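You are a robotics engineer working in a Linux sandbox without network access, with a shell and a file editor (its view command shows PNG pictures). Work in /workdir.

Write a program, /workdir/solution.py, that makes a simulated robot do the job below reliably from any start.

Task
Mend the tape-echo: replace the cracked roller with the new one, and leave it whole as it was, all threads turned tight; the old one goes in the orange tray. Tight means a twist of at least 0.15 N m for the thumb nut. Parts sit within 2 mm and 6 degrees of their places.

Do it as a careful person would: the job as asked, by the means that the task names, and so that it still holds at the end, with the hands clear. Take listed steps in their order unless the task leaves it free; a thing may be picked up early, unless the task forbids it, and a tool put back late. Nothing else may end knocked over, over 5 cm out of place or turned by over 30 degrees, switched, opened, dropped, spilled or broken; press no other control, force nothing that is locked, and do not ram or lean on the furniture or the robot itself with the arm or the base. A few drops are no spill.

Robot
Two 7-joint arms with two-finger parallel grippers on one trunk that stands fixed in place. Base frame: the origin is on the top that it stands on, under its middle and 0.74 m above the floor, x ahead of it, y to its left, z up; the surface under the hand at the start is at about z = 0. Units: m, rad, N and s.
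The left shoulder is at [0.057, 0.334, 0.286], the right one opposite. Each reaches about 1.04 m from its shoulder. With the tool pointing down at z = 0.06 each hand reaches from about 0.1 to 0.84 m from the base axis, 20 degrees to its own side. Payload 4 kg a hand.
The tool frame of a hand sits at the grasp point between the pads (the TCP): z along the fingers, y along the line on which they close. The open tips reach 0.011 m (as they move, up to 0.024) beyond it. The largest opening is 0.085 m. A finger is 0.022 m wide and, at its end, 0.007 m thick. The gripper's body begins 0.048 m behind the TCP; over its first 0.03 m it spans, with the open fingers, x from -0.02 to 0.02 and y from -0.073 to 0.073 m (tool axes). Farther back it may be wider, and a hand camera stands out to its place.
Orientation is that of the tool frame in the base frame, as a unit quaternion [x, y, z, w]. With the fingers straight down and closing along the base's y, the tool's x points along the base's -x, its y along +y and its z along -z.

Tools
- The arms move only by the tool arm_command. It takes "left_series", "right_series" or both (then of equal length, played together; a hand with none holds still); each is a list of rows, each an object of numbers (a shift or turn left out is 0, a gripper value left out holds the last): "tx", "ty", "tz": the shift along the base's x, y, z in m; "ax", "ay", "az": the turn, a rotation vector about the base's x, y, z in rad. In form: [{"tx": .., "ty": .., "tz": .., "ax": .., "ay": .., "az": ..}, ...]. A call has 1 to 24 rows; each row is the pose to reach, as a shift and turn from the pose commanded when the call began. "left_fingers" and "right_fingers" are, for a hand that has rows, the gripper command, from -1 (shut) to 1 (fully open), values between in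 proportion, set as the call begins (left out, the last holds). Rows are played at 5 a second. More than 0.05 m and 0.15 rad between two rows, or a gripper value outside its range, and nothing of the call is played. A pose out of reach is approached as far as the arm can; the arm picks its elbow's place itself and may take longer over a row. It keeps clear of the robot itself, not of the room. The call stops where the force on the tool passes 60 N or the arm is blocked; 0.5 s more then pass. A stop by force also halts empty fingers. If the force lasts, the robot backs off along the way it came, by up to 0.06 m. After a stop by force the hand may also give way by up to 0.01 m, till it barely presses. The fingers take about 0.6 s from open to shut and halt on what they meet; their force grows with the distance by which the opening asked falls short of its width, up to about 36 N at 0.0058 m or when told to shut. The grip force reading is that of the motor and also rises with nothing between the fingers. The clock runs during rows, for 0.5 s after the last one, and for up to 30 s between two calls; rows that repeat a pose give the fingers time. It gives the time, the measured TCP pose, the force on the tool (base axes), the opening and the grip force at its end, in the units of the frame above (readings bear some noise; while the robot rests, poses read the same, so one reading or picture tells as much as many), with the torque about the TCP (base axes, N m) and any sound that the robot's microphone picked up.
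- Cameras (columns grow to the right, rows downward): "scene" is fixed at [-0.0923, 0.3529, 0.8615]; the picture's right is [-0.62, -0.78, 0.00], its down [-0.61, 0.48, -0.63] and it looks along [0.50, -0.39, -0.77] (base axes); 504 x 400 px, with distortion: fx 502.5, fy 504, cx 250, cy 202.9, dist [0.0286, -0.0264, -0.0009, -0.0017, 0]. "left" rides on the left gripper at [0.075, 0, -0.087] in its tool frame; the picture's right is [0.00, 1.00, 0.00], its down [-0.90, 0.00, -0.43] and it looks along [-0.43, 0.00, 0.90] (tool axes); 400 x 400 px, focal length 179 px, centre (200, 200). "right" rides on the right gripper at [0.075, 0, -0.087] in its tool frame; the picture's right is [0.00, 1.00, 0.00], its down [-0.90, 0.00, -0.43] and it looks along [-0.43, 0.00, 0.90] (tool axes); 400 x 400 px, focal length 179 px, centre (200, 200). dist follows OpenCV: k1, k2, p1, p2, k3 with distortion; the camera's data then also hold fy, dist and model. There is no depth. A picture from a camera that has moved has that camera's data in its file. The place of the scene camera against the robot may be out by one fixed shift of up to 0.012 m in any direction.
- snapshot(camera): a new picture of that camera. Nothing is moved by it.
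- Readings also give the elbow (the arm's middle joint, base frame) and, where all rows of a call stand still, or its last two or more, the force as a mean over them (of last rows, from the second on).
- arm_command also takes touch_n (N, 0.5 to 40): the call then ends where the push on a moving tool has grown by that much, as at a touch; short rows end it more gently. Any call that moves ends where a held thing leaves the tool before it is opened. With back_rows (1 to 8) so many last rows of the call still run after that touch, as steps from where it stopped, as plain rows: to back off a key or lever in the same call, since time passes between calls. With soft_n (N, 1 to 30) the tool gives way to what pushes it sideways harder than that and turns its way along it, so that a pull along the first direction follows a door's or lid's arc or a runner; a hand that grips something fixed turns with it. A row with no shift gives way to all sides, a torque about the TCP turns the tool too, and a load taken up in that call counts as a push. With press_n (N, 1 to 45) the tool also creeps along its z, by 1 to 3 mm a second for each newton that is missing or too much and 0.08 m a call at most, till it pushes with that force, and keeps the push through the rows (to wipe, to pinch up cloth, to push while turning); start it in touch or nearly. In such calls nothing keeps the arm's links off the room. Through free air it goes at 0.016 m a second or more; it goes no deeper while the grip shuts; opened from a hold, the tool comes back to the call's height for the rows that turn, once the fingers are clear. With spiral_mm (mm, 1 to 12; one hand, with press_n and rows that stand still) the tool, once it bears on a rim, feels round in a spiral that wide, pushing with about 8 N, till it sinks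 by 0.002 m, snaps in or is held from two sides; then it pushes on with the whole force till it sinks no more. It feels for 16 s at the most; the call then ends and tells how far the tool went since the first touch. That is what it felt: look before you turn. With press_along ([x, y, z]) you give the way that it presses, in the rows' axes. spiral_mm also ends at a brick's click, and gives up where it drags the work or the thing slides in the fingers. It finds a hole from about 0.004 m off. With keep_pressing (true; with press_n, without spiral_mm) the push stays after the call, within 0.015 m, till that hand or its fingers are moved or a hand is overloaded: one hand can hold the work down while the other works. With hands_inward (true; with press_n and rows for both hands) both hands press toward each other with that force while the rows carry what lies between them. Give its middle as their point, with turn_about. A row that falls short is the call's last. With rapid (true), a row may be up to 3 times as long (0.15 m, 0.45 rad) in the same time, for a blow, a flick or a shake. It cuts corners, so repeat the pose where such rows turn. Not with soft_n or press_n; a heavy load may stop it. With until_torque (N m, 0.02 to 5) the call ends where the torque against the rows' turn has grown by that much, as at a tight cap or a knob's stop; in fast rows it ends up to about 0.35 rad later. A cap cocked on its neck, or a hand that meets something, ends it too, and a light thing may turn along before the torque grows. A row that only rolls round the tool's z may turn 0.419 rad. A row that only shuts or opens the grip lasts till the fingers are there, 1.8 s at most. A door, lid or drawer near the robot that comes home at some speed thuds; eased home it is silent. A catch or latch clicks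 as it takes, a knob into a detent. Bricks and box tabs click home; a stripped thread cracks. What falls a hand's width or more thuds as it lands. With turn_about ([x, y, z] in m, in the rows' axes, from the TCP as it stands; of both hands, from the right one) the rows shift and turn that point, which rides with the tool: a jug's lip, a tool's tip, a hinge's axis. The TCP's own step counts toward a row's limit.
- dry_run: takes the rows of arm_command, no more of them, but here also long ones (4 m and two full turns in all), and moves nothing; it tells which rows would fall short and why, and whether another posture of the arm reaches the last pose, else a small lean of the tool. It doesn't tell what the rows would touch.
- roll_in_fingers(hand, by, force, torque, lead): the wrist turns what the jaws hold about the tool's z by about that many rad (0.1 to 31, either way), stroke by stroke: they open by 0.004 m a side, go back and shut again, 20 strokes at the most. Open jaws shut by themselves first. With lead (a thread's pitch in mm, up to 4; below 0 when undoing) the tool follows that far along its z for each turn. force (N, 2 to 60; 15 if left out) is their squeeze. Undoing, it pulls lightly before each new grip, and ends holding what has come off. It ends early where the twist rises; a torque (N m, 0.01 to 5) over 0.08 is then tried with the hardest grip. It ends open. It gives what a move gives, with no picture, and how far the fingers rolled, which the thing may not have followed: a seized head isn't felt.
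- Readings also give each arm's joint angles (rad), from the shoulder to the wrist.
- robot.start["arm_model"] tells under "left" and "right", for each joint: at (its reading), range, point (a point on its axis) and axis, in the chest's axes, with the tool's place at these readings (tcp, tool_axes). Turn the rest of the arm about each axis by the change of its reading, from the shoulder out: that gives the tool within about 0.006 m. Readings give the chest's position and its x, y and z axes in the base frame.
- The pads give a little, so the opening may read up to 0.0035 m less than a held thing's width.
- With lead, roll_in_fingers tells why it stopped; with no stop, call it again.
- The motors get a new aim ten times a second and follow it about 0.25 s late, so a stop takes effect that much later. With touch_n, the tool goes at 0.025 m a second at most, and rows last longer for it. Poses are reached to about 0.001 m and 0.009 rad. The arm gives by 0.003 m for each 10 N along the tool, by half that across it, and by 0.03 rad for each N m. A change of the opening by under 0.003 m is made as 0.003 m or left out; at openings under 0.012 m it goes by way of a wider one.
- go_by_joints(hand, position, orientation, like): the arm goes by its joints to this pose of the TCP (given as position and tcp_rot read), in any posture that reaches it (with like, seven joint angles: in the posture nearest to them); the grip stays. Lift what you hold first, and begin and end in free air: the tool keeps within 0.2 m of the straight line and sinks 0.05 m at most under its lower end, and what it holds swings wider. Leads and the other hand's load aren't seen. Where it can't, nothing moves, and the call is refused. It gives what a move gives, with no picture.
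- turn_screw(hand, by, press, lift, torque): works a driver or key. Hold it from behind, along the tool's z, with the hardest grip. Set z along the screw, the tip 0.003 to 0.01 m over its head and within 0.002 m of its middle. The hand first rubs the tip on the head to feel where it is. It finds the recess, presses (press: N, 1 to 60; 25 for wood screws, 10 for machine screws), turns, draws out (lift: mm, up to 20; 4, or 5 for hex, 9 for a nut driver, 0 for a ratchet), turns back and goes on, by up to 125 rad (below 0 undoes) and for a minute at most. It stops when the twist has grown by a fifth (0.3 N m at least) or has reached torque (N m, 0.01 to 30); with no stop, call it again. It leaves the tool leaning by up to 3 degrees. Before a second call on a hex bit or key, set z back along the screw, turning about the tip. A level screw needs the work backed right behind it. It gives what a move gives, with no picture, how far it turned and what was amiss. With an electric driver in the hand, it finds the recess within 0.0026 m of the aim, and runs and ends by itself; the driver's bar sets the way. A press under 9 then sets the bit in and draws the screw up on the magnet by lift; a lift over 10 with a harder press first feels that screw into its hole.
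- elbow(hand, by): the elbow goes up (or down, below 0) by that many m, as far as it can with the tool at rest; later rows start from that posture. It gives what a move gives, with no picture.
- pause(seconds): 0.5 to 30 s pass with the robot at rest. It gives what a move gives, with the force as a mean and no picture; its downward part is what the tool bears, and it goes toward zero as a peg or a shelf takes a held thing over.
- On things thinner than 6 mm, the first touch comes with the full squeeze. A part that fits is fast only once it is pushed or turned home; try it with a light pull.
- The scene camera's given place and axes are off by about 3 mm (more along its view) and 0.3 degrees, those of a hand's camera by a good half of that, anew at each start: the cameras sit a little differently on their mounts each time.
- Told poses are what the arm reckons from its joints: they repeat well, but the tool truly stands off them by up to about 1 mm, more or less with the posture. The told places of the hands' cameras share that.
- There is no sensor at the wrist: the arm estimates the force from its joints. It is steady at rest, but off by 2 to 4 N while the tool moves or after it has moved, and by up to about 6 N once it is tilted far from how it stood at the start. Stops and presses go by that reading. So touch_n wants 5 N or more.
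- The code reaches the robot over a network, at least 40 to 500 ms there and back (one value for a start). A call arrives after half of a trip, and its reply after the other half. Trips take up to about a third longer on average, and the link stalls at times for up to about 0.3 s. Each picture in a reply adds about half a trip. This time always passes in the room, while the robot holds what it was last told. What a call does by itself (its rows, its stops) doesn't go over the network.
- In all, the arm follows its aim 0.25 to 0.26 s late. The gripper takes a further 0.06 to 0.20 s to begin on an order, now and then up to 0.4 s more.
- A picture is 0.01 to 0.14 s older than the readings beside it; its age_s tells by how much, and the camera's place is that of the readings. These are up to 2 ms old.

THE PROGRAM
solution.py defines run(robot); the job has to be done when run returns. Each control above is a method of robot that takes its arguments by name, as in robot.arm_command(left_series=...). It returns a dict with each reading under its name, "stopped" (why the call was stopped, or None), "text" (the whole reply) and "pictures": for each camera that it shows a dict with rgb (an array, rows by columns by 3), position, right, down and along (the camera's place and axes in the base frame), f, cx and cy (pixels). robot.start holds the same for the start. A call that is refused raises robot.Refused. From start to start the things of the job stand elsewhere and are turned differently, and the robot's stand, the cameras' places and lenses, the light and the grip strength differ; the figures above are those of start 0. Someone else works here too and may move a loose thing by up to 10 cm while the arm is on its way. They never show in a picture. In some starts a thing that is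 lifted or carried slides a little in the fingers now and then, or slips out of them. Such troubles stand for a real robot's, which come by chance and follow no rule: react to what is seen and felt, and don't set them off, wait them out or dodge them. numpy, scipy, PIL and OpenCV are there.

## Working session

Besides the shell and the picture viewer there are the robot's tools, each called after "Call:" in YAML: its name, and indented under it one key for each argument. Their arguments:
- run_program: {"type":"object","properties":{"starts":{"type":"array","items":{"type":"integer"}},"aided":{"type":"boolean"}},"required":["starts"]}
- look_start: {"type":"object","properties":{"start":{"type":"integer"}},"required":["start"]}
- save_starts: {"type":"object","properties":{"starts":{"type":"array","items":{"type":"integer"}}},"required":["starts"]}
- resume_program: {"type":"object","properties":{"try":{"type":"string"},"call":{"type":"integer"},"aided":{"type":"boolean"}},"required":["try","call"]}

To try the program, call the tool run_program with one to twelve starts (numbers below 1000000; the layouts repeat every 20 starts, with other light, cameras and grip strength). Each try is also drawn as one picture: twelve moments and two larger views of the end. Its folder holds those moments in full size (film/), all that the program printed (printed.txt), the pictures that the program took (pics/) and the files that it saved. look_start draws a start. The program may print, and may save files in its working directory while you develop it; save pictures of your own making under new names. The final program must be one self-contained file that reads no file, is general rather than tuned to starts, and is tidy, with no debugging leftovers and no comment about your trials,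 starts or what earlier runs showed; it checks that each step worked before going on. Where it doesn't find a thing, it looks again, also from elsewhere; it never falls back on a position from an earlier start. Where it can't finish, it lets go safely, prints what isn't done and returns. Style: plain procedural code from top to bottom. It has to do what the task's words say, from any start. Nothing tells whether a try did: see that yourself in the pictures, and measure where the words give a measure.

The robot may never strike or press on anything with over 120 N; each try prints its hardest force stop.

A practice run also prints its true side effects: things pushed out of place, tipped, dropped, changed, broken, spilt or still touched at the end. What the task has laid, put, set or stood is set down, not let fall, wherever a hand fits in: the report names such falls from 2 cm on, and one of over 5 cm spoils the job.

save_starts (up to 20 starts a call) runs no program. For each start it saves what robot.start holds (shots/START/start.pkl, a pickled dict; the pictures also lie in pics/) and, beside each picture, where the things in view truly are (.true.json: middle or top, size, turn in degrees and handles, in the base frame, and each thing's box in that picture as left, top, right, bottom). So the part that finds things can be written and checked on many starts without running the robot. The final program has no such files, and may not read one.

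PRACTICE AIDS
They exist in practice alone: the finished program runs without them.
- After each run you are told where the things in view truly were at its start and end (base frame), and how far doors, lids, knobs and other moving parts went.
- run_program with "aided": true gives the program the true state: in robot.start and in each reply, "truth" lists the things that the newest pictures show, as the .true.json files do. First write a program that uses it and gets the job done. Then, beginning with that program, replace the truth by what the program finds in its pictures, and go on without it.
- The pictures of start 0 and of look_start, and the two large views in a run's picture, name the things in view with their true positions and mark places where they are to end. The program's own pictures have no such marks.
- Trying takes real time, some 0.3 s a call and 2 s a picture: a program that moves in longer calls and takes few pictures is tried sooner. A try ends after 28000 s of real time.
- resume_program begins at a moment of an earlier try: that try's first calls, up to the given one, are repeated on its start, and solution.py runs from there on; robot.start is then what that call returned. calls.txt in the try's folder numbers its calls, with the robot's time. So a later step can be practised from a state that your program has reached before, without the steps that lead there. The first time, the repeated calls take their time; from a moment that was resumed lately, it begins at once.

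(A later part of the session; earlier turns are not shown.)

Call:
run_program:
  starts: [42,46,51,41,52,53,54,55,57,58]
  aided: true

```text
start 42: the program ran to its end; ended at 603 s after 307 calls; force stops 0; side effects: none; picture: runs/021_start42/film.png
truly, at the start (base frame, m): new roller middle [0.397, 0.255, 0.015], turned 176.0 degrees; head cover middle [0.263, 0.12, 0.079], turned -90.0 degrees; thumb nut middle [0.263, 0.202, 0.105], turned -90.0 degrees; thumb nut middle [0.263, 0.038, 0.105], turned -90.0 degrees; orange tray top [0.37, -0.105, 0.013], turned -90.0 degrees; echo blend knob middle [0.334, 0.05, 0.067], turned to 0.0 degrees (shut -135.0, open 135.0); echo speed knob middle [0.334, 0.12, 0.067], turned to 0.0 degrees (shut -135.0, open 135.0); leaflet middle [0.547, 0.132, 0.133], turned -90.0 degrees; echo repeats knob middle [0.334, 0.19, 0.067], turned to 0.0 degrees (shut -135.0, open 135.0); tape echo middle [0.275, 0.12, 0.06], turned -90.0 degrees; scrap tray middle [0.37, -0.105, 0.021], turned -90.0 degrees; green parts board middle [0.285, 0.12, 0.005], turned -90.0 degrees; drum key middle [0.779, 0.449, 0.066], turned -70.0 degrees
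truly, at the end (base frame, m): new roller middle [0.397, 0.255, 0.015], turned 176.0 degrees; brass spacer middle [0.216, 0.099, 0.062], turned 78.0 degrees; head cover middle [0.264, -0.13, 0.028], turned -90.0 degrees; spindle cap middle [0.204, 0.112, 0.064], turned -73.0 degrees; thumb nut middle [0.207, 0.06, 0.066], turned -74.0 degrees; thumb nut middle [0.208, 0.01, 0.066], turned -63.0 degrees; cracked roller middle [0.255, 0.074, 0.07], turned -90.0 degrees; orange tray top [0.37, -0.107, 0.013], turned -90.0 degrees; echo repeats knob middle [0.333, 0.189, 0.067], turned to -0.0 degrees (shut -135.0, open 135.0)
truly, parts that move: echo blend knob turns from -135 (shut) to 135 (open) degrees: 0 at the start, 0 to 0 on the way, -0 at the end; echo speed knob turns from -135 (shut) to 135 (open) degrees: 0 at the start, 0 to 0 on the way, -0 at the end; echo repeats knob turns from -135 (shut) to 135 (open) degrees: 0 at the start, 0 to 0 on the way, -0 at the end
Mishap: the cap slipped out of the fingers.
Mishap: the spacer slipped out of the fingers.
Mishap: the fingers met something over the spacer.
Mishap: the fingers met something over the spacer.
Mishap: the fingers met something over the spacer.
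Mishap: the fingers met something over the spacer.
Mishap: the spacer was not found.
GAVE UP take the spacer off
Stopped: lost. Not done: take the spacer off, put the cracked roller in the tray, put the new roller on, put the spacer back, press the cap on, put the cover back, screw the left nut on, screw the right nut on.
calls 303 clock 603.0

start 46: the program ran to its end; ended at 966 s after 592 calls; force stops 0; side effects: none; picture: runs/021_start46/film.png
truly, at the start (base frame, m): new roller middle [0.449, 0.188, 0.015], turned 109.0 degrees; head cover middle [0.313, 0.07, 0.079], turned -90.0 degrees; thumb nut middle [0.313, 0.152, 0.105], turned -90.0 degrees; thumb nut middle [0.313, -0.012, 0.105], turned -90.0 degrees; orange tray top [0.42, -0.155, 0.013], turned -90.0 degrees; echo blend knob middle [0.384, 0.0, 0.067], turned to 0.0 degrees (shut -135.0, open 135.0); echo speed knob middle [0.384, 0.07, 0.067], turned to 0.0 degrees (shut -135.0, open 135.0); echo repeats knob middle [0.384, 0.14, 0.067], turned to 0.0 degrees (shut -135.0, open 135.0); scrap tray middle [0.42, -0.155, 0.021], turned -90.0 degrees; tape echo middle [0.325, 0.07, 0.06], turned -90.0 degrees; leaflet middle [0.603, 0.031, 0.133], turned -87.0 degrees; green parts board middle [0.335, 0.07, 0.005], turned -90.0 degrees
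truly, at the end (base frame, m): head cover middle [0.313, 0.07, 0.079], turned -90.0 degrees; thumb nut middle [0.312, 0.152, 0.105], turned -72.0 degrees; thumb nut middle [0.313, -0.012, 0.105], turned -35.0 degrees; cracked roller middle [0.42, -0.155, 0.019], turned 158.0 degrees; orange tray top [0.42, -0.155, 0.013], turned -90.0 degrees
truly, parts that move: echo blend knob turns from -135 (shut) to 135 (open) degrees: 0 at the start, 0 to 0 on the way, 0 at the end; echo speed knob turns from -135 (shut) to 135 (open) degrees: 0 at the start, 0 to 0 on the way, 0 at the end; echo repeats knob turns from -135 (shut) to 135 (open) degrees: 0 at the start, 0 to 0 on the way, 0 at the end
Mishap: the left nut slipped out of the fingers.
Mishap: the spacer slipped out of the fingers.
Mishap: the old roller slipped out of the fingers.
Mishap: the new roller slipped out of the fingers.
Mishap: the spacer slipped out of the fingers.
Mishap: the cap slipped out of the fingers.
Mishap: the left nut slipped out of the fingers.
The echo is mended.
calls 578 clock 966.2

start 51: the program ran to its end; ended at 774 s after 478 calls; force stops 0; side effects: none; picture: runs/021_start51/film.png
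truly, at the start (base frame, m): new roller middle [0.461, 0.033, 0.015], turned -145.0 degrees; head cover middle [0.313, -0.08, 0.079], turned -90.0 degrees; thumb nut middle [0.313, 0.002, 0.105], turned -90.0 degrees; thumb nut middle [0.313, -0.162, 0.105], turned -90.0 degrees; orange tray top [0.42, -0.305, 0.013], turned -90.0 degrees; echo repeats knob middle [0.384, -0.01, 0.067], turned to 0.0 degrees (shut -135.0, open 135.0); echo speed knob middle [0.384, -0.08, 0.067], turned to 0.0 degrees (shut -135.0, open 135.0); leaflet middle [0.615, -0.038, 0.133], turned -90.0 degrees; scrap tray middle [0.42, -0.305, 0.021], turned -90.0 degrees; echo blend knob middle [0.384, -0.15, 0.067], turned to 0.0 degrees (shut -135.0, open 135.0); tape echo middle [0.325, -0.08, 0.06], turned -90.0 degrees; green parts board middle [0.335, -0.08, 0.005], turned -90.0 degrees
truly, at the end (base frame, m): new roller middle [0.305, -0.126, 0.07], turned -171.0 degrees; head cover middle [0.312, -0.08, 0.079], turned -90.0 degrees; thumb nut middle [0.271, -0.008, 0.071], turned 70.0 degrees; thumb nut middle [0.257, -0.16, 0.066], turned -85.0 degrees; cracked roller middle [0.42, -0.305, 0.019], turned -63.0 degrees; orange tray top [0.42, -0.305, 0.013], turned -90.0 degrees; label feeder middle [0.156, 0.59, 0.038], turned -90.0 degrees; scrap tray middle [0.42, -0.305, 0.021], turned -90.0 degrees
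truly, parts that move: echo repeats knob turns from -135 (shut) to 135 (open) degrees: 0 at the start, 0 to 0 on the way, 0 at the end; echo speed knob turns from -135 (shut) to 135 (open) degrees: 0 at the start, 0 to 0 on the way, 0 at the end; echo blend knob turns from -135 (shut) to 135 (open) degrees: 0 at the start, 0 to 0 on the way, 0 at the end
Mishap: the spacer slipped out of the fingers.
Mishap: the spacer slipped out of the fingers.
Mishap: the cap slipped out of the fingers.
Mishap: the left nut slipped out of the fingers.
Mishap: the fingers missed the left nut.
Mishap: the fingers missed the left nut.
Mishap: the fingers met something over the left nut.
Mishap: the left nut was not found.
GAVE UP screw the left nut on
Stopped: lost. Not done: screw the left nut on, screw the right nut on.
calls 470 clock 773.4

start 41: the program ran to its end; ended at 787 s after 474 calls; force stops 0; side effects: none; picture: runs/021_start41/film.png
truly, at the start (base frame, m): new roller middle [0.404, 0.07, 0.015], turned -63.0 degrees; head cover middle [0.263, -0.03, 0.079], turned -90.0 degrees; thumb nut middle [0.263, 0.052, 0.105], turned -90.0 degrees; thumb nut middle [0.263, -0.112, 0.105], turned -90.0 degrees; orange tray top [0.37, -0.255, 0.013], turned -90.0 degrees; echo repeats knob middle [0.334, 0.04, 0.067], turned to 0.0 degrees (shut -135.0, open 135.0); leaflet middle [0.562, -0.04, 0.133], turned -92.0 degrees; echo speed knob middle [0.334, -0.03, 0.067], turned to 0.0 degrees (shut -135.0, open 135.0); scrap tray middle [0.37, -0.255, 0.021], turned -90.0 degrees; echo blend knob middle [0.334, -0.1, 0.067], turned to 0.0 degrees (shut -135.0, open 135.0); tape echo middle [0.275, -0.03, 0.06], turned -90.0 degrees; green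 parts board middle [0.285, -0.03, 0.005], turned -90.0 degrees; drum key middle [0.779, 0.299, 0.066], turned -70.0 degrees
truly, at the end (base frame, m): new roller middle [0.255, -0.076, 0.07], turned -109.0 degrees; head cover middle [0.263, -0.031, 0.079], turned -90.0 degrees; thumb nut middle [0.262, 0.051, 0.105], turned -38.0 degrees; thumb nut middle [0.262, -0.113, 0.105], turned -30.0 degrees; cracked roller middle [0.37, -0.255, 0.019], turned -63.0 degrees; orange tray top [0.37, -0.256, 0.013], turned -90.0 degrees; scrap tray middle [0.37, -0.256, 0.021], turned -90.0 degrees
truly, parts that move: echo repeats knob turns from -135 (shut) to 135 (open) degrees: 0 at the start, 0 to 0 on the way, 0 at the end; echo speed knob turns from -135 (shut) to 135 (open) degrees: 0 at the start, 0 to 0 on the way, 0 at the end; echo blend knob turns from -135 (shut) to 135 (open) degrees: 0 at the start, 0 to 0 on the way, 0 at the end
Mishap: the cap slipped out of the fingers.
Mishap: the spacer slipped out of the fingers.
Mishap: the new roller slipped out of the fingers.
Mishap: the cap slipped out of the fingers.
Mishap: the right nut slipped out of the fingers.
Mishap: the right nut slipped out of the fingers.
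The echo is mended.
calls 464 clock 787.3

start 52: the program ran to its end; ended at 666 s after 432 calls; force stops 0; side effects: echo nut0 on the floor; picture: runs/021_start52/film.png
truly, at the start (base frame, m): new roller middle [0.42, 0.232, 0.015], turned -36.0 degrees; head cover middle [0.313, 0.07, 0.079], turned -90.0 degrees; thumb nut middle [0.313, 0.152, 0.105], turned -90.0 degrees; thumb nut middle [0.313, -0.012, 0.105], turned -90.0 degrees; orange tray top [0.42, -0.155, 0.013], turned -90.0 degrees; echo repeats knob middle [0.384, 0.14, 0.067], turned to 0.0 degrees (shut -135.0, open 135.0); echo blend knob middle [0.384, 0.0, 0.067], turned to 0.0 degrees (shut -135.0, open 135.0); echo speed knob middle [0.384, 0.07, 0.067], turned to 0.0 degrees (shut -135.0, open 135.0); scrap tray middle [0.42, -0.155, 0.021], turned -90.0 degrees; leaflet middle [0.607, 0.072, 0.133], turned -92.0 degrees; tape echo middle [0.325, 0.07, 0.06], turned -90.0 degrees; green parts board middle [0.335, 0.07, 0.005], turned -90.0 degrees
truly, at the end (base frame, m): head cover middle [0.311, 0.069, 0.079], turned -89.0 degrees; thumb nut middle [0.258, -0.01, 0.066], turned -103.0 degrees; cracked roller middle [0.42, -0.154, 0.019], turned -62.0 degrees; orange tray top [0.42, -0.155, 0.013], turned -90.0 degrees; address label middle [0.113, 0.74, 0.075], turned -90.0 degrees; label feeder middle [0.156, 0.74, 0.038], turned -90.0 degrees
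truly, parts that move: echo repeats knob turns from -135 (shut) to 135 (open) degrees: 0 at the start, 0 to 0 on the way, -0 at the end; echo blend knob turns from -135 (shut) to 135 (open) degrees: 0 at the start, 0 to 0 on the way, -0 at the end; echo speed knob turns from -135 (shut) to 135 (open) degrees: 0 at the start, 0 to 0 on the way, -0 at the end
Mishap: the left nut slipped out of the fingers.
Mishap: the right nut slipped out of the fingers.
Mishap: the cap slipped out of the fingers.
Mishap: the spacer slipped out of the fingers.
Mishap: the cap slipped out of the fingers.
Mishap: the cover slipped out of the fingers.
Mishap: the left nut slipped out of the fingers.
Mishap: the left nut was not found.
GAVE UP screw the left nut on
Stopped: lost. Not done: screw the left nut on, screw the right nut on.
calls 418 clock 666.0

start 53: the program ran to its end; ended at 335 s after 195 calls; force stops 0; side effects: none; picture: runs/021_start53/film.png
truly, at the start (base frame, m): new roller middle [0.419, 0.155, 0.015], turned -47.0 degrees; head cover middle [0.263, 0.02, 0.079], turned -90.0 degrees; thumb nut middle [0.263, 0.102, 0.105], turned -90.0 degrees; thumb nut middle [0.263, -0.062, 0.105], turned -90.0 degrees; orange tray top [0.37, -0.205, 0.013], turned -90.0 degrees; echo blend knob middle [0.334, -0.05, 0.067], turned to 0.0 degrees (shut -135.0, open 135.0); echo repeats knob middle [0.334, 0.09, 0.067], turned to 0.0 degrees (shut -135.0, open 135.0); echo speed knob middle [0.334, 0.02, 0.067], turned to 0.0 degrees (shut -135.0, open 135.0); leaflet middle [0.557, -0.003, 0.133], turned -89.0 degrees; scrap tray middle [0.37, -0.205, 0.021], turned -90.0 degrees; tape echo middle [0.275, 0.02, 0.06], turned -90.0 degrees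; drum key middle [0.779, 0.349, 0.066], turned -70.0 degrees; drum tension gauge middle [0.81, 0.21, 0.112], turned -90.0 degrees; green parts board middle [0.285, 0.02, 0.005], turned -90.0 degrees
truly, at the end (base frame, m): brass spacer middle [0.256, -0.025, 0.079], turned -83.0 degrees; head cover middle [0.267, -0.23, 0.028], turned -90.0 degrees; spindle cap middle [0.23, -0.034, 0.067], turned -114.0 degrees; thumb nut middle [0.208, 0.099, 0.066], turned -71.0 degrees; thumb nut middle [0.209, -0.06, 0.066], turned -67.0 degrees; cracked roller middle [0.256, -0.025, 0.07], turned -83.0 degrees; orange tray top [0.37, -0.205, 0.013], turned -90.0 degrees
truly, parts that move: echo blend knob turns from -135 (shut) to 135 (open) degrees: 0 at the start, 0 to 0 on the way, -0 at the end; echo repeats knob turns from -135 (shut) to 135 (open) degrees: 0 at the start, 0 to 0 on the way, -0 at the end; echo speed knob turns from -135 (shut) to 135 (open) degrees: 0 at the start, 0 to 0 on the way, -0 at the end
Mishap: the cap slipped out of the fingers.
Mishap: the fingers met something over the cap.
Mishap: the fingers missed the cap.
Mishap: the fingers missed the cap.
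Mishap: the fingers met something over the cap.
Mishap: the fingers met something over the cap.
Mishap: the fingers missed the cap.
GAVE UP take the cap off
Stopped: lost. Not done: take the cap off, take the spacer off, put the cracked roller in the tray, put the new roller on, put the spacer back, press the cap on, put the cover back, screw the left nut on, screw the right nut on.
calls 193 clock 335.4

start 54: the program ran to its end; ended at 1029 s after 592 calls; force stops 0; side effects: echo nut1 on the floor; picture: runs/021_start54/film.png
truly, at the start (base frame, m): new roller middle [0.443, 0.119, 0.015], turned 93.0 degrees; head cover middle [0.313, 0.07, 0.079], turned -90.0 degrees; thumb nut middle [0.313, 0.152, 0.105], turned -90.0 degrees; thumb nut middle [0.313, -0.012, 0.105], turned -90.0 degrees; orange tray top [0.42, -0.155, 0.013], turned -90.0 degrees; echo blend knob middle [0.384, 0.0, 0.067], turned to 0.0 degrees (shut -135.0, open 135.0); scrap tray middle [0.42, -0.155, 0.021], turned -90.0 degrees; echo speed knob middle [0.384, 0.07, 0.067], turned to 0.0 degrees (shut -135.0, open 135.0); echo repeats knob middle [0.384, 0.14, 0.067], turned to 0.0 degrees (shut -135.0, open 135.0); tape echo middle [0.325, 0.07, 0.06], turned -90.0 degrees; leaflet middle [0.611, 0.124, 0.133], turned -91.0 degrees; green parts board middle [0.335, 0.07, 0.005], turned -90.0 degrees
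truly, at the end (base frame, m): head cover middle [0.311, 0.07, 0.079], turned -89.0 degrees; thumb nut middle [0.311, 0.152, 0.105], turned -76.0 degrees; cracked roller middle [0.421, -0.155, 0.019], turned -64.0 degrees; orange tray top [0.42, -0.156, 0.013], turned -90.0 degrees
truly, parts that move: echo blend knob turns from -135 (shut) to 135 (open) degrees: 0 at the start, 0 to 0 on the way, 0 at the end; echo speed knob turns from -135 (shut) to 135 (open) degrees: 0 at the start, 0 to 0 on the way, 0 at the end; echo repeats knob turns from -135 (shut) to 135 (open) degrees: 0 at the start, 0 to 0 on the way, 0 at the end
Mishap: the left nut slipped out of the fingers.
Mishap: the right nut slipped out of the fingers.
Mishap: the cover slipped out of the fingers.
Mishap: the cover slipped out of the fingers.
Mishap: the cap slipped out of the fingers.
Mishap: the spacer slipped out of the fingers.
Mishap: the old roller slipped out of the fingers.
Mishap: the new roller slipped out of the fingers.
Mishap: the spacer slipped out of the fingers.
Mishap: the cap slipped out of the fingers.
Mishap: the right nut slipped out of the fingers.
Mishap: the fingers met something over the right nut.
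Mishap: the right nut does not go onto its pin.
Mishap: the right nut slipped out of the fingers.
Mishap: the right nut was not found.
GAVE UP screw the right nut on
Stopped: lost. Not done: screw the right nut on.
calls 574 clock 1028.4

start 55: the program ran to its end; ended at 419 s after 264 calls; force stops 0; side effects: none; picture: runs/021_start55/film.png
truly, at the start (base frame, m): new roller middle [0.426, 0.215, 0.015], turned -46.0 degrees; head cover middle [0.263, 0.02, 0.079], turned -90.0 degrees; thumb nut middle [0.263, 0.102, 0.105], turned -90.0 degrees; thumb nut middle [0.263, -0.062, 0.105], turned -90.0 degrees; orange tray top [0.37, -0.205, 0.013], turned -90.0 degrees; echo blend knob middle [0.334, -0.05, 0.067], turned to 0.0 degrees (shut -135.0, open 135.0); leaflet middle [0.555, 0.02, 0.133], turned -90.0 degrees; echo repeats knob middle [0.334, 0.09, 0.067], turned to 0.0 degrees (shut -135.0, open 135.0); echo speed knob middle [0.334, 0.02, 0.067], turned to 0.0 degrees (shut -135.0, open 135.0); scrap tray middle [0.37, -0.205, 0.021], turned -90.0 degrees; tape echo middle [0.275, 0.02, 0.06], turned -90.0 degrees; green parts board middle [0.285, 0.02, 0.005], turned -90.0 degrees; board wiper middle [0.8, -0.05, 0.075], turned -10.0 degrees
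truly, at the end (base frame, m): brass spacer middle [0.255, -0.025, 0.079], turned -90.0 degrees; head cover middle [0.264, -0.231, 0.028], turned -90.0 degrees; spindle cap middle [0.257, -0.021, 0.09], turned -87.0 degrees; thumb nut middle [0.213, 0.11, 0.066], turned 22.0 degrees; thumb nut middle [0.208, -0.06, 0.066], turned -60.0 degrees; cracked roller middle [0.255, -0.025, 0.07], turned -90.0 degrees
truly, parts that move: echo blend knob turns from -135 (shut) to 135 (open) degrees: 0 at the start, 0 to 0 on the way, -0 at the end; echo repeats knob turns from -135 (shut) to 135 (open) degrees: 0 at the start, 0 to 0 on the way, -0 at the end; echo speed knob turns from -135 (shut) to 135 (open) degrees: 0 at the start, 0 to 0 on the way, -0 at the end
Mishap: the left nut slipped out of the fingers.
Mishap: the left nut slipped out of the fingers.
Mishap: the right nut slipped out of the fingers.
Mishap: the cap slipped out of the fingers.
Mishap: the fingers missed the cap.
Mishap: the fingers missed the cap.
Mishap: the fingers missed the cap.
Mishap: the fingers missed the cap.
Mishap: the fingers missed the cap.
Mishap: the fingers missed the cap.
GAVE UP take the cap off
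Stopped: lost. Not done: take the cap off, take the spacer off, put the cracked roller in the tray, put the new roller on, put the spacer back, press the cap on, put the cover back, screw the left nut on, screw the right nut on.
calls 258 clock 419.1

start 57: the program ran to its end; ended at 833 s after 500 calls; force stops 0; side effects: none; picture: runs/021_start57/film.png
truly, at the start (base frame, m): new roller middle [0.394, 0.237, 0.015], turned 108.0 degrees; head cover middle [0.313, 0.07, 0.079], turned -90.0 degrees; thumb nut middle [0.313, 0.152, 0.105], turned -90.0 degrees; thumb nut middle [0.313, -0.012, 0.105], turned -90.0 degrees; orange tray top [0.42, -0.155, 0.013], turned -90.0 degrees; echo repeats knob middle [0.384, 0.14, 0.067], turned to 0.0 degrees (shut -135.0, open 135.0); echo blend knob middle [0.384, 0.0, 0.067], turned to 0.0 degrees (shut -135.0, open 135.0); echo speed knob middle [0.384, 0.07, 0.067], turned to 0.0 degrees (shut -135.0, open 135.0); tape echo middle [0.325, 0.07, 0.06], turned -90.0 degrees; leaflet middle [0.609, 0.103, 0.133], turned -90.0 degrees; scrap tray middle [0.42, -0.155, 0.021], turned -90.0 degrees; green parts board middle [0.335, 0.07, 0.005], turned -90.0 degrees
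truly, at the end (base frame, m): head cover middle [0.311, 0.069, 0.079], turned -90.0 degrees; thumb nut middle [0.311, 0.152, 0.105], turned -35.0 degrees; thumb nut middle [0.312, -0.012, 0.105], turned -134.0 degrees; cracked roller middle [0.421, -0.155, 0.019], turned -62.0 degrees; orange tray top [0.42, -0.155, 0.013], turned -90.0 degrees; label feeder middle [0.156, 0.74, 0.038], turned -90.0 degrees
truly, parts that move: echo repeats knob turns from -135 (shut) to 135 (open) degrees: 0 at the start, 0 to 0 on the way, -0 at the end; echo blend knob turns from -135 (shut) to 135 (open) degrees: 0 at the start, 0 to 0 on the way, -0 at the end; echo speed knob turns from -135 (shut) to 135 (open) degrees: 0 at the start, 0 to 0 on the way, -0 at the end
Mishap: the left nut slipped out of the fingers.
Mishap: the right nut slipped out of the fingers.
Mishap: the cover slipped out of the fingers.
Mishap: the cap slipped out of the fingers.
Mishap: the spacer slipped out of the fingers.
Mishap: the cap slipped out of the fingers.
Mishap: the right nut slipped out of the fingers.
The echo is mended.
calls 486 clock 833.2

start 58: the program ran to its end; ended at 814 s after 542 calls; force stops 0; side effects: none; picture: runs/021_start58/film.png
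truly, at the start (base frame, m): new roller middle [0.372, 0.218, 0.015], turned -13.0 degrees; head cover middle [0.313, 0.02, 0.079], turned -90.0 degrees; thumb nut middle [0.313, 0.102, 0.105], turned -90.0 degrees; thumb nut middle [0.313, -0.062, 0.105], turned -90.0 degrees; orange tray top [0.42, -0.205, 0.013], turned -90.0 degrees; echo repeats knob middle [0.384, 0.09, 0.067], turned to 0.0 degrees (shut -135.0, open 135.0); echo blend knob middle [0.384, -0.05, 0.067], turned to 0.0 degrees (shut -135.0, open 135.0); echo speed knob middle [0.384, 0.02, 0.067], turned to 0.0 degrees (shut -135.0, open 135.0); scrap tray middle [0.42, -0.205, 0.021], turned -90.0 degrees; tape echo middle [0.325, 0.02, 0.06], turned -90.0 degrees; leaflet middle [0.61, -0.017, 0.133], turned -90.0 degrees; green parts board middle [0.335, 0.02, 0.005], turned -90.0 degrees
truly, at the end (base frame, m): new roller middle [0.306, -0.026, 0.07], turned -32.0 degrees; brass spacer middle [0.306, -0.026, 0.079], turned -77.0 degrees; head cover middle [0.317, -0.23, 0.028], turned -90.0 degrees; spindle cap middle [0.289, -0.005, 0.064], turned 124.0 degrees; thumb nut middle [0.258, 0.099, 0.066], turned -65.0 degrees; thumb nut middle [0.259, -0.061, 0.066], turned -64.0 degrees; cracked roller middle [0.42, -0.204, 0.019], turned -61.0 degrees; orange tray top [0.42, -0.206, 0.013], turned -90.0 degrees; address label middle [0.113, 0.69, 0.075], turned -90.0 degrees; label feeder middle [0.156, 0.69, 0.038], turned -90.0 degrees
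truly, parts that move: echo repeats knob turns from -135 (shut) to 135 (open) degrees: 0 at the start, 0 to 0 on the way, -0 at the end; echo blend knob turns from -135 (shut) to 135 (open) degrees: 0 at the start, 0 to 0 on the way, -0 at the end; echo speed knob turns from -135 (shut) to 135 (open) degrees: 0 at the start, 0 to 0 on the way, -0 at the end
Mishap: the spacer slipped out of the fingers.
Mishap: the old roller slipped out of the fingers.
Mishap: the new roller slipped out of the fingers.
Mishap: the spacer slipped out of the fingers.
Mishap: the cap slipped out of the fingers.
Mishap: the cap did not snap home.
Mishap: the cap did not snap home.
Mishap: the cap did not snap home.
Mishap: the cap did not snap home.
Mishap: the cap did not snap home.
Mishap: the cap did not snap home.
GAVE UP press the cap on
Stopped: lost. Not done: press the cap on, put the cover back, screw the left nut on, screw the right nut on.
calls 532 clock 813.5
```

```bash
cd /workdir && cp core.py solution.py && wc -l core.py && sed -n 1,330p core.py
```

```text
1034 core.py
"""Mend the tape echo: open it, swap the cracked roller for the new one and close it again.

One hand does the work, with its own camera. A place is [x, y, floor, angle]: where a thing's
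middle is, the height that it stands on, and the hand's yaw for it. Where a thing or the hand
leans, two more numbers give that as a rotation vector about x and y. Lengths are in m.
"""
import cv2
import numpy as np
from scipy.optimize import least_squares
from scipy.spatial.transform import Rotation
from scipy.special import erf

SIDE = {'left': 1, 'right': -1}
SHOULDER = np.array([0.057, 0.334, 0.286])
UNTANGLED = [0.0, 0.3, -0.6, 1.5, 0.2, 1.4, 2.4]
WIDE = 0.085
TIPS = 0.024  # how far the shut fingers reach beyond the TCP

# The echo, in its own axes: x toward the knobs, y to the left.
BOARD, DECK, COVER_SEAT, NUT_SEAT, THREAD_START = 0.009, 0.059, 0.060, 0.098, 0.1042
COVER_AT = (-0.012, 0.0)
STUDS = {'left nut': (-0.012, 0.082), 'right nut': (-0.012, -0.082)}
SPINDLE = (-0.0185, -0.045)
SPINDLE_YAW = np.radians(-27)  # the fingers pass between stud, capstan and heads
STACK = {'old roller': 0.064, 'spacer': 0.076, 'cap': 0.082}
FITTINGS = [  # middle, half sizes, top
    ((0.0, 0.0), (0.085, 0.13), DECK),
    *[((0.059, y), (0.013, 0.013), 0.076) for y in (-0.07, 0.0, 0.07)],
    *[((-0.012, y), (0.004, 0.004), 0.110) for y in (-0.082, 0.082)],
    *[((-0.012, y), (0.007, 0.007), 0.080) for y in (-0.11, 0.11)],
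    ((-0.002, 0.02), (0.008, 0.03), 0.080),
    ((-0.011, -0.045), (0.015, 0.004), 0.086),
    ((-0.0185, -0.042), (0.007, 0.022), 0.064),
]
PITCH = 0.001
STROKE = np.radians([-78, 243])
TIGHT = 0.22

# To turn a nut over: the height of its rim's middle before and after each quarter turn, and where
# that lies on the pads (sideways, and up from their tips) so that their corners just clear the floor.
QUARTER_TURNS = [(0.0045, 0.0118, (-0.003, 0.0007)), (0.0118, 0.0095, (0.003, 0.005))]
LEAN_BACK, LEAN_OVER = np.radians([-25, 65])

# grip: the TCP's height over a held part's foot; lead: how far its pin stands over its seat;
# hem: the height of its rim's lower edge; ring: the radius of the hole or hub that shows on top.
NUT = dict(kind='nut', width=0.0236, height=0.014, grip=0.026, lead=0.006, hem=0.005, ring=0.0035)
ROLLER = dict(width=0.0276, height=0.012, grip=0.025, lead=0.022, hem=0.001, ring=0.007)
PARTS = {
    'left nut': NUT,
    'right nut': NUT,
    'old roller': dict(ROLLER, kind='old roller'),
    'new roller': dict(ROLLER, kind='new roller'),
    'spacer': dict(kind='spacer', width=0.0184, height=0.006, grip=0.0245, lead=0.010, hem=0.002, ring=None),
    'cap': dict(kind='cap', width=0.0154, height=0.009, grip=0.0245, lead=0.004, hem=0.001, ring=None),
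    'cover': dict(kind='cover', width=0.056, length=0.192, height=0.038, grip=0.036, lead=0.015),
    'tray': dict(kind='tray', width=0.09, length=0.08, height=0.024),
}

job = {}


class Mishap(Exception):
    """One attempt went wrong; the step can be tried again."""


class Trouble(Exception):
    """The job cannot be finished."""


# ---------------------------------------------------------------- geometry

def turned(angle):
    c, s = np.cos(angle), np.sin(angle)
    return np.array([[c, -s], [s, c]])


def nearest_turn(angle, near, period):
    return angle + period * np.round((near - angle) / period)


def axes_of(place):
    """The columns point along a thing, across it and up."""
    lean = np.zeros(3)
    lean[:len(place) - 4] = place[4:]
    return (Rotation.from_rotvec(lean) * Rotation.from_rotvec([0, 0, place[3]])).as_matrix()


def apart(a, b):
    return np.linalg.norm(np.subtract(a[:2], b[:2]))


def on_echo(xy):
    return job['echo'][:2] + np.asarray(xy) @ turned(job['echo'][2]).T


def set_echo(cover):
    angle = nearest_turn(cover[3] - np.pi / 2, 0, np.pi)
    job['echo'] = np.append(cover[:2] - turned(angle) @ COVER_AT, angle)


def within_reach(xy, z, hand):
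    """The point nearest to xy where the hand can point straight down at height z."""
    shoulder = SHOULDER * (1, SIDE[hand], 1)
    rise = z + 0.31 - shoulder[2]
    least, most = np.sqrt(np.maximum(np.array([0.277, 0.695]) ** 2 - rise ** 2, 0))
    out = np.asarray(xy[:2]) - shoulder[:2]
    return shoulder[:2] + out * np.clip(np.linalg.norm(out), least, most) / np.linalg.norm(out)


def reaches(place, hand):
    return all(apart(within_reach(place, z, hand), place) < 0.002 for z in (place[2] + 0.025, 0.15))


def block_of(name, place):
    part = PARTS[name]
    half = np.array([part.get('length', part['width']), part['width']]) / 2
    return place[:2], half, place[3], place[2] + part['height']


def blocks(*without):
    """What stands in the way, each as middle, half sizes, angle and top."""
    fixed = [(on_echo(xy), half, job['echo'][2], top) for xy, half, top in FITTINGS]
    return fixed + [block_of(name, place) for name, place in job['places'].items() if name not in without]


def gap_to(block, xy):
    """How far the points lie outside a block, seen from above (below 0: inside)."""
    over = np.abs((xy - block[0]) @ turned(block[2])) - block[1]
    return np.linalg.norm(np.maximum(over, 0), axis=-1) + np.minimum(over.max(-1), 0)


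def in_seat(name, place):
    return name in job['seats'] and apart(place, job['seats'][name]) < 0.01


def floor_at(xy, name):
    """The height that a thing comes to rest on at these points."""
    places, angle = job['places'], job['echo'][2]
    tops = [(on_echo((0.01, 0)), (0.145, 0.29), angle, BOARD), (on_echo((0, 0)), (0.085, 0.13), angle, DECK)]
    if 'cover' in places and name != 'cover':
        tops.append(block_of('cover', places['cover']))
    if 'tray' in places and name != 'tray':
        tops.append((*block_of('tray', places['tray'])[:3], places['tray'][2] + 0.004))
    if name in job['seats']:
        tops.append((job['seats'][name][:2], (0.007, 0.007), angle, job['seats'][name][2]))
    return np.max([np.where(gap_to(top, xy) < 0, top[3], 0.0) for top in tops], axis=0)


def opening_for(name):
    """A part that has gone astray may lie close to others, so the fingers open less for it."""
    return PARTS[name]['width'] + (0.018 if name == 'cover' else 0.008 if name in job['doubtful'] else 0.012)


def crowding(name, place, obstacles, margin):
    """0 where the part, and the open hand round it, keep clear of the obstacles; more the worse."""
    part, half_open = PARTS[name], opening_for(name) / 2
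    points = []
    for y in np.arange(-0.07, 0.071, 0.005):
        rise = np.interp(abs(y) - half_open, [0.008, 0.011, 0.035], [-0.024, 0.005, 0.035])
        points += [(x, y, rise) for x in np.array([-1, 0, 1]) * (0.012 if rise < 0.01 else 0.018)]
    points += [(x, y, 0.06) for x in (-0.1, -0.075, -0.05) for y in (-0.03, 0, 0.03)]
    points += [(x, y, -part['grip']) for x in np.linspace(-0.5, 0.5, 21) * part.get('length', part['width'])
               for y in np.array([-0.5, 0, 0.5]) * part['width']]
    points = np.array(points)
    xy = place[:2] + points[:, :2] @ turned(place[3]).T
    z = place[2] + part['grip'] + points[:, 2]
    return sum(np.sum(np.maximum(margin - gap_to(block, xy[z < block[3] - 0.002]), 0) ** 2) for block in obstacles)


def roomiest_yaw(name, place, liked):
    leaflet = [(on_echo((0.3, 0)), (0.13 - 0.36 * z, 0.3), job['echo'][2], z + 0.03) for z in (0, 0.03, 0.06, 0.09)]
    obstacles = blocks(name) + leaflet
    yaws = job['echo'][2] + SIDE[job['hand']] * np.radians(np.arange(-75, 211, 15))
    costs = 1e-6 * np.abs(yaws - liked) + [crowding(name, np.append(place[:3], yaw), obstacles, 0.008) for yaw in yaws]
    for failed in job['failed grips']:
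        if apart(failed, place) < 0.02:
            costs += 3e-4 * np.cos(yaws - failed[3]) ** 4
    return yaws[np.argmin(costs)]


def free_spot(name, hands):
    """Where to lay a part aside: on the front of the deck or before the echo, else beside the echo."""
    obstacles = blocks(name) + job['shunned']
    if PARTS[name] is NUT:
        cover = job['seats']['cover']
        obstacles.append((cover[:2], (0.016, 0.08), cover[3], NUT_SEAT))  # where the fingers take the cover
    row = sorted(np.arange(-0.11, 0.111, 0.005), key=lambda y: apart(on_echo((0, y)), aim()))
    front = [(-0.067, y, DECK) for y in row] + [(-0.117, y, BOARD) for y in row]
    sides = [(x, s * y, BOARD) for x in np.arange(-0.1, 0.1, 0.01) for y in np.arange(0.18, 0.26, 0.01) for s in (1, -1)]
    sides.sort(key=lambda at: apart(at, (COVER_AT[0], -SIDE[job['worker']] * 0.25)))
    for turn in (np.pi / 2, 0) if name == 'cover' else (0,):
        yaw = nearest_turn(job['echo'][2] + turn, aim()[3], np.pi)
        for x, y, floor in sides if name == 'cover' else front + sides:
            spot = np.array([*on_echo((x, y)), floor, yaw])
            if all(reaches(spot, hand) for hand in hands) and crowding(name, spot, obstacles, 0.012) == 0:
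                return spot
    raise Trouble(f'there is no room to lay the {name} down')


# ---------------------------------------------------------------- seeing

def look():
    """A picture from the hand's camera, with the camera's place corrected."""
    hand = job['hand']
    picture = dict(job['robot'].snapshot(camera=hand)['pictures'][hand])
    return corrected(picture, job['camera error'][hand])


def heading(picture):
    return np.arctan2(picture['down'][1], picture['down'][0])


def corrected(picture, error):
    return dict(picture, position=picture['position'] + np.append(turned(heading(picture)) @ error[:2], error[2]))


def grid(middle, half, cell):
    steps = np.arange(-round(half / cell), round(half / cell) + 1) * cell
    return np.stack(np.meshgrid(middle[0] + steps, middle[1] + steps, indexing='ij'), -1)


def pixels_of(picture, xy, z):
    ray = np.dstack([xy, np.full(xy.shape[:2], z)]) - picture['position']
    depth = np.maximum(ray @ picture['along'], 1e-3)
    column = picture['cx'] - 0.5 + picture['f'] * (ray @ picture['right']) / depth
    row = picture['cy'] - 0.5 + picture['f'] * (ray @ picture['down']) / depth
    return column.astype(np.float32), row.astype(np.float32)


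def in_view(picture, xy, z):
    """Which of the points lie in the part of the picture that the fingers leave free."""
    column, row = pixels_of(picture, xy, z)
    return (np.abs(column - 200) < 192) & (row > 8) & (row < 215)


def from_above(picture, xy, z):
    """The picture's colours at a grid of points on the level z."""
    rgb = np.asarray(picture['rgb'], np.float32)
    return cv2.remap(rgb, *pixels_of(picture, xy, z), cv2.INTER_LINEAR, borderMode=cv2.BORDER_REPLICATE)


def stripes(xy, angle, scale, blur):
    """The three white stripes along the cover."""
    along, across = np.moveaxis(xy @ turned(angle) / scale, -1, 0)
    ends = 1 + erf((0.055 - np.abs(along)) / blur)
    return ends * sum(np.exp(-((across - offset) / blur) ** 2) for offset in (-0.007, 0, 0.007))


def standardised(values):
    return (values - values.mean()) / (values.std() + 1e-6)


def light_lines(picture, xy, z):
    """What is light and narrower than 7 mm, at a grid of points on the level z."""
    size = round(0.0035 / apart(xy[0, 0], xy[0, 1])) * 2 + 1
    return cv2.morphologyEx(from_above(picture, xy, z).mean(2), cv2.MORPH_TOPHAT, np.ones((size, size), np.uint8))


def fit_stripes(picture, near, z, half):
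    """The stripes' middle, angle and seeming scale on the level z, and how well they match (up to 1)."""
    xy, window = grid(near, half + 0.07, 0.001), grid((0, 0), 0.07, 0.001)
    lines, middles = light_lines(picture, xy, z), xy[70:-70, 70:-70]
    free = in_view(picture, middles, z)
    matches = []
    for angle in np.radians(np.arange(0, 180, 3)):
        inside = (np.abs(window @ turned(angle)) < (0.064, 0.016)).all(2)
        pattern = np.zeros(inside.shape, np.float32)
        pattern[inside] = standardised(stripes(window[inside], angle, 1, 0.002))
        box = np.float32(inside / inside.sum())
        spread = cv2.matchTemplate(lines ** 2, box, cv2.TM_CCORR) - cv2.matchTemplate(lines, box, cv2.TM_CCORR) ** 2
        match = cv2.matchTemplate(lines, pattern * box, cv2.TM_CCORR) / np.sqrt(np.abs(spread) + 25)
        best = np.unravel_index((match * free).argmax(), match.shape)
        matches.append((match[best], *middles[best], angle))
    guess = [*max(matches)[1:], 1, 0.0018]
    for _ in range(2):
        xy = grid((0, 0), 0.063, 0.0005)[:, 96:-96] @ turned(guess[2]).T + guess[:2]
        lines = standardised(light_lines(picture, xy, z))
        fit = least_squares(lambda q: (standardised(stripes(xy - q[:2], *q[2:])) - lines).ravel(), guess,
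                            bounds=([-2, -2, -7, 0.5, 0.0005], [2, 2, 7, 2, 0.0035]),
                            x_scale=[0.001, 0.001, 0.01, 0.01, 0.001], max_nfev=30)
        guess = fit.x
    return fit.x[:2], fit.x[2], fit.x[3], 1 - np.mean(fit.fun ** 2) / 2


def see_cover(picture, near, floor, half):
    xy, angle, scale, match = fit_stripes(picture, near, floor + PARTS['cover']['height'], half)
    if match > 0.8 and abs(scale - 1) < 0.07:
        return match - abs(scale - 1), np.array([*xy, floor, angle])


def fit_slant(picture, pose):
    """Refine the stripes' pose [x, y, z, angle, lean]. Returns it and how well they match."""
    eye = picture['position']
    window = np.dstack([grid((0, 0), 0.063, 0.0005)[:, 96:-96], np.zeros((253, 61))])

    def misfit(q, points, lines, blur):
        rays, origin = (points - eye) @ axes_of(q), (eye - q[:3]) @ axes_of(q)
        on_top = origin[:2] - rays[..., :2] * origin[2] / rays[..., 2:]
        return np.append(standardised(stripes(on_top, 0, 1, blur)) - lines, 15 * q[4:])

    for blur in (0.003, 0.002, 0.0016):
        points = pose[:3] + window @ axes_of(pose).T
        lines = standardised(light_lines(picture, points[..., :2], points[..., 2]))
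        fit = least_squares(misfit, pose, args=(points, lines, blur), x_scale=[1, 1, 1, 10, 30, 30], max_nfev=20)
        pose = fit.x
    return pose, 1 - np.mean(fit.fun ** 2) / 2


def see_askew(picture, near, half):
    """The place of a cover that may lie at any height and slant."""
    fits = {z: fit_stripes(picture, near, z, half) for z in (0.047, 0.097, 0.135)}
    z = max(fits, key=lambda level: fits[level][3])
    (xy, angle, scale, _), eye = fits[z], picture['position']
    pose, match = fit_slant(picture, np.array([*(eye + (np.append(xy, z) - eye) / scale), angle, 0, 0]))
    if match > 0.8 and 0.03 < pose[2] < 0.16 and np.hypot(*pose[4:]) < 0.8:
        return pose - [0, 0, PARTS['cover']['height'], 0, 0, 0]


def see_tray(picture, near, half):
    xy = grid(near, half + 0.07, 0.001)
    red, green, blue = np.moveaxis(np.log(from_above(picture, xy, BOARD + 0.022) + 8), -1, 0)
    orange = np.uint8((red - green > 0.4) & (green - blue > 0.3))
    orange = cv2.morphologyEx(orange, cv2.MORPH_OPEN, np.ones((3, 3), np.uint8))
    outlines = cv2.findContours(orange, cv2.RETR_EXTERNAL, cv2.CHAIN_APPROX_SIMPLE)[0]
    for outline in sorted(outlines, key=cv2.contourArea, reverse=True):
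        (column, row), sides, _ = cv2.minAreaRect(outline)
        if 70 < min(sides) and max(sides) < 115 and cv2.contourArea(outline) > 0.6 * np.prod(sides):
            return np.array([*(xy[0, 0] + np.array([row, column]) * 0.001), BOARD, job['echo'][2]])
```

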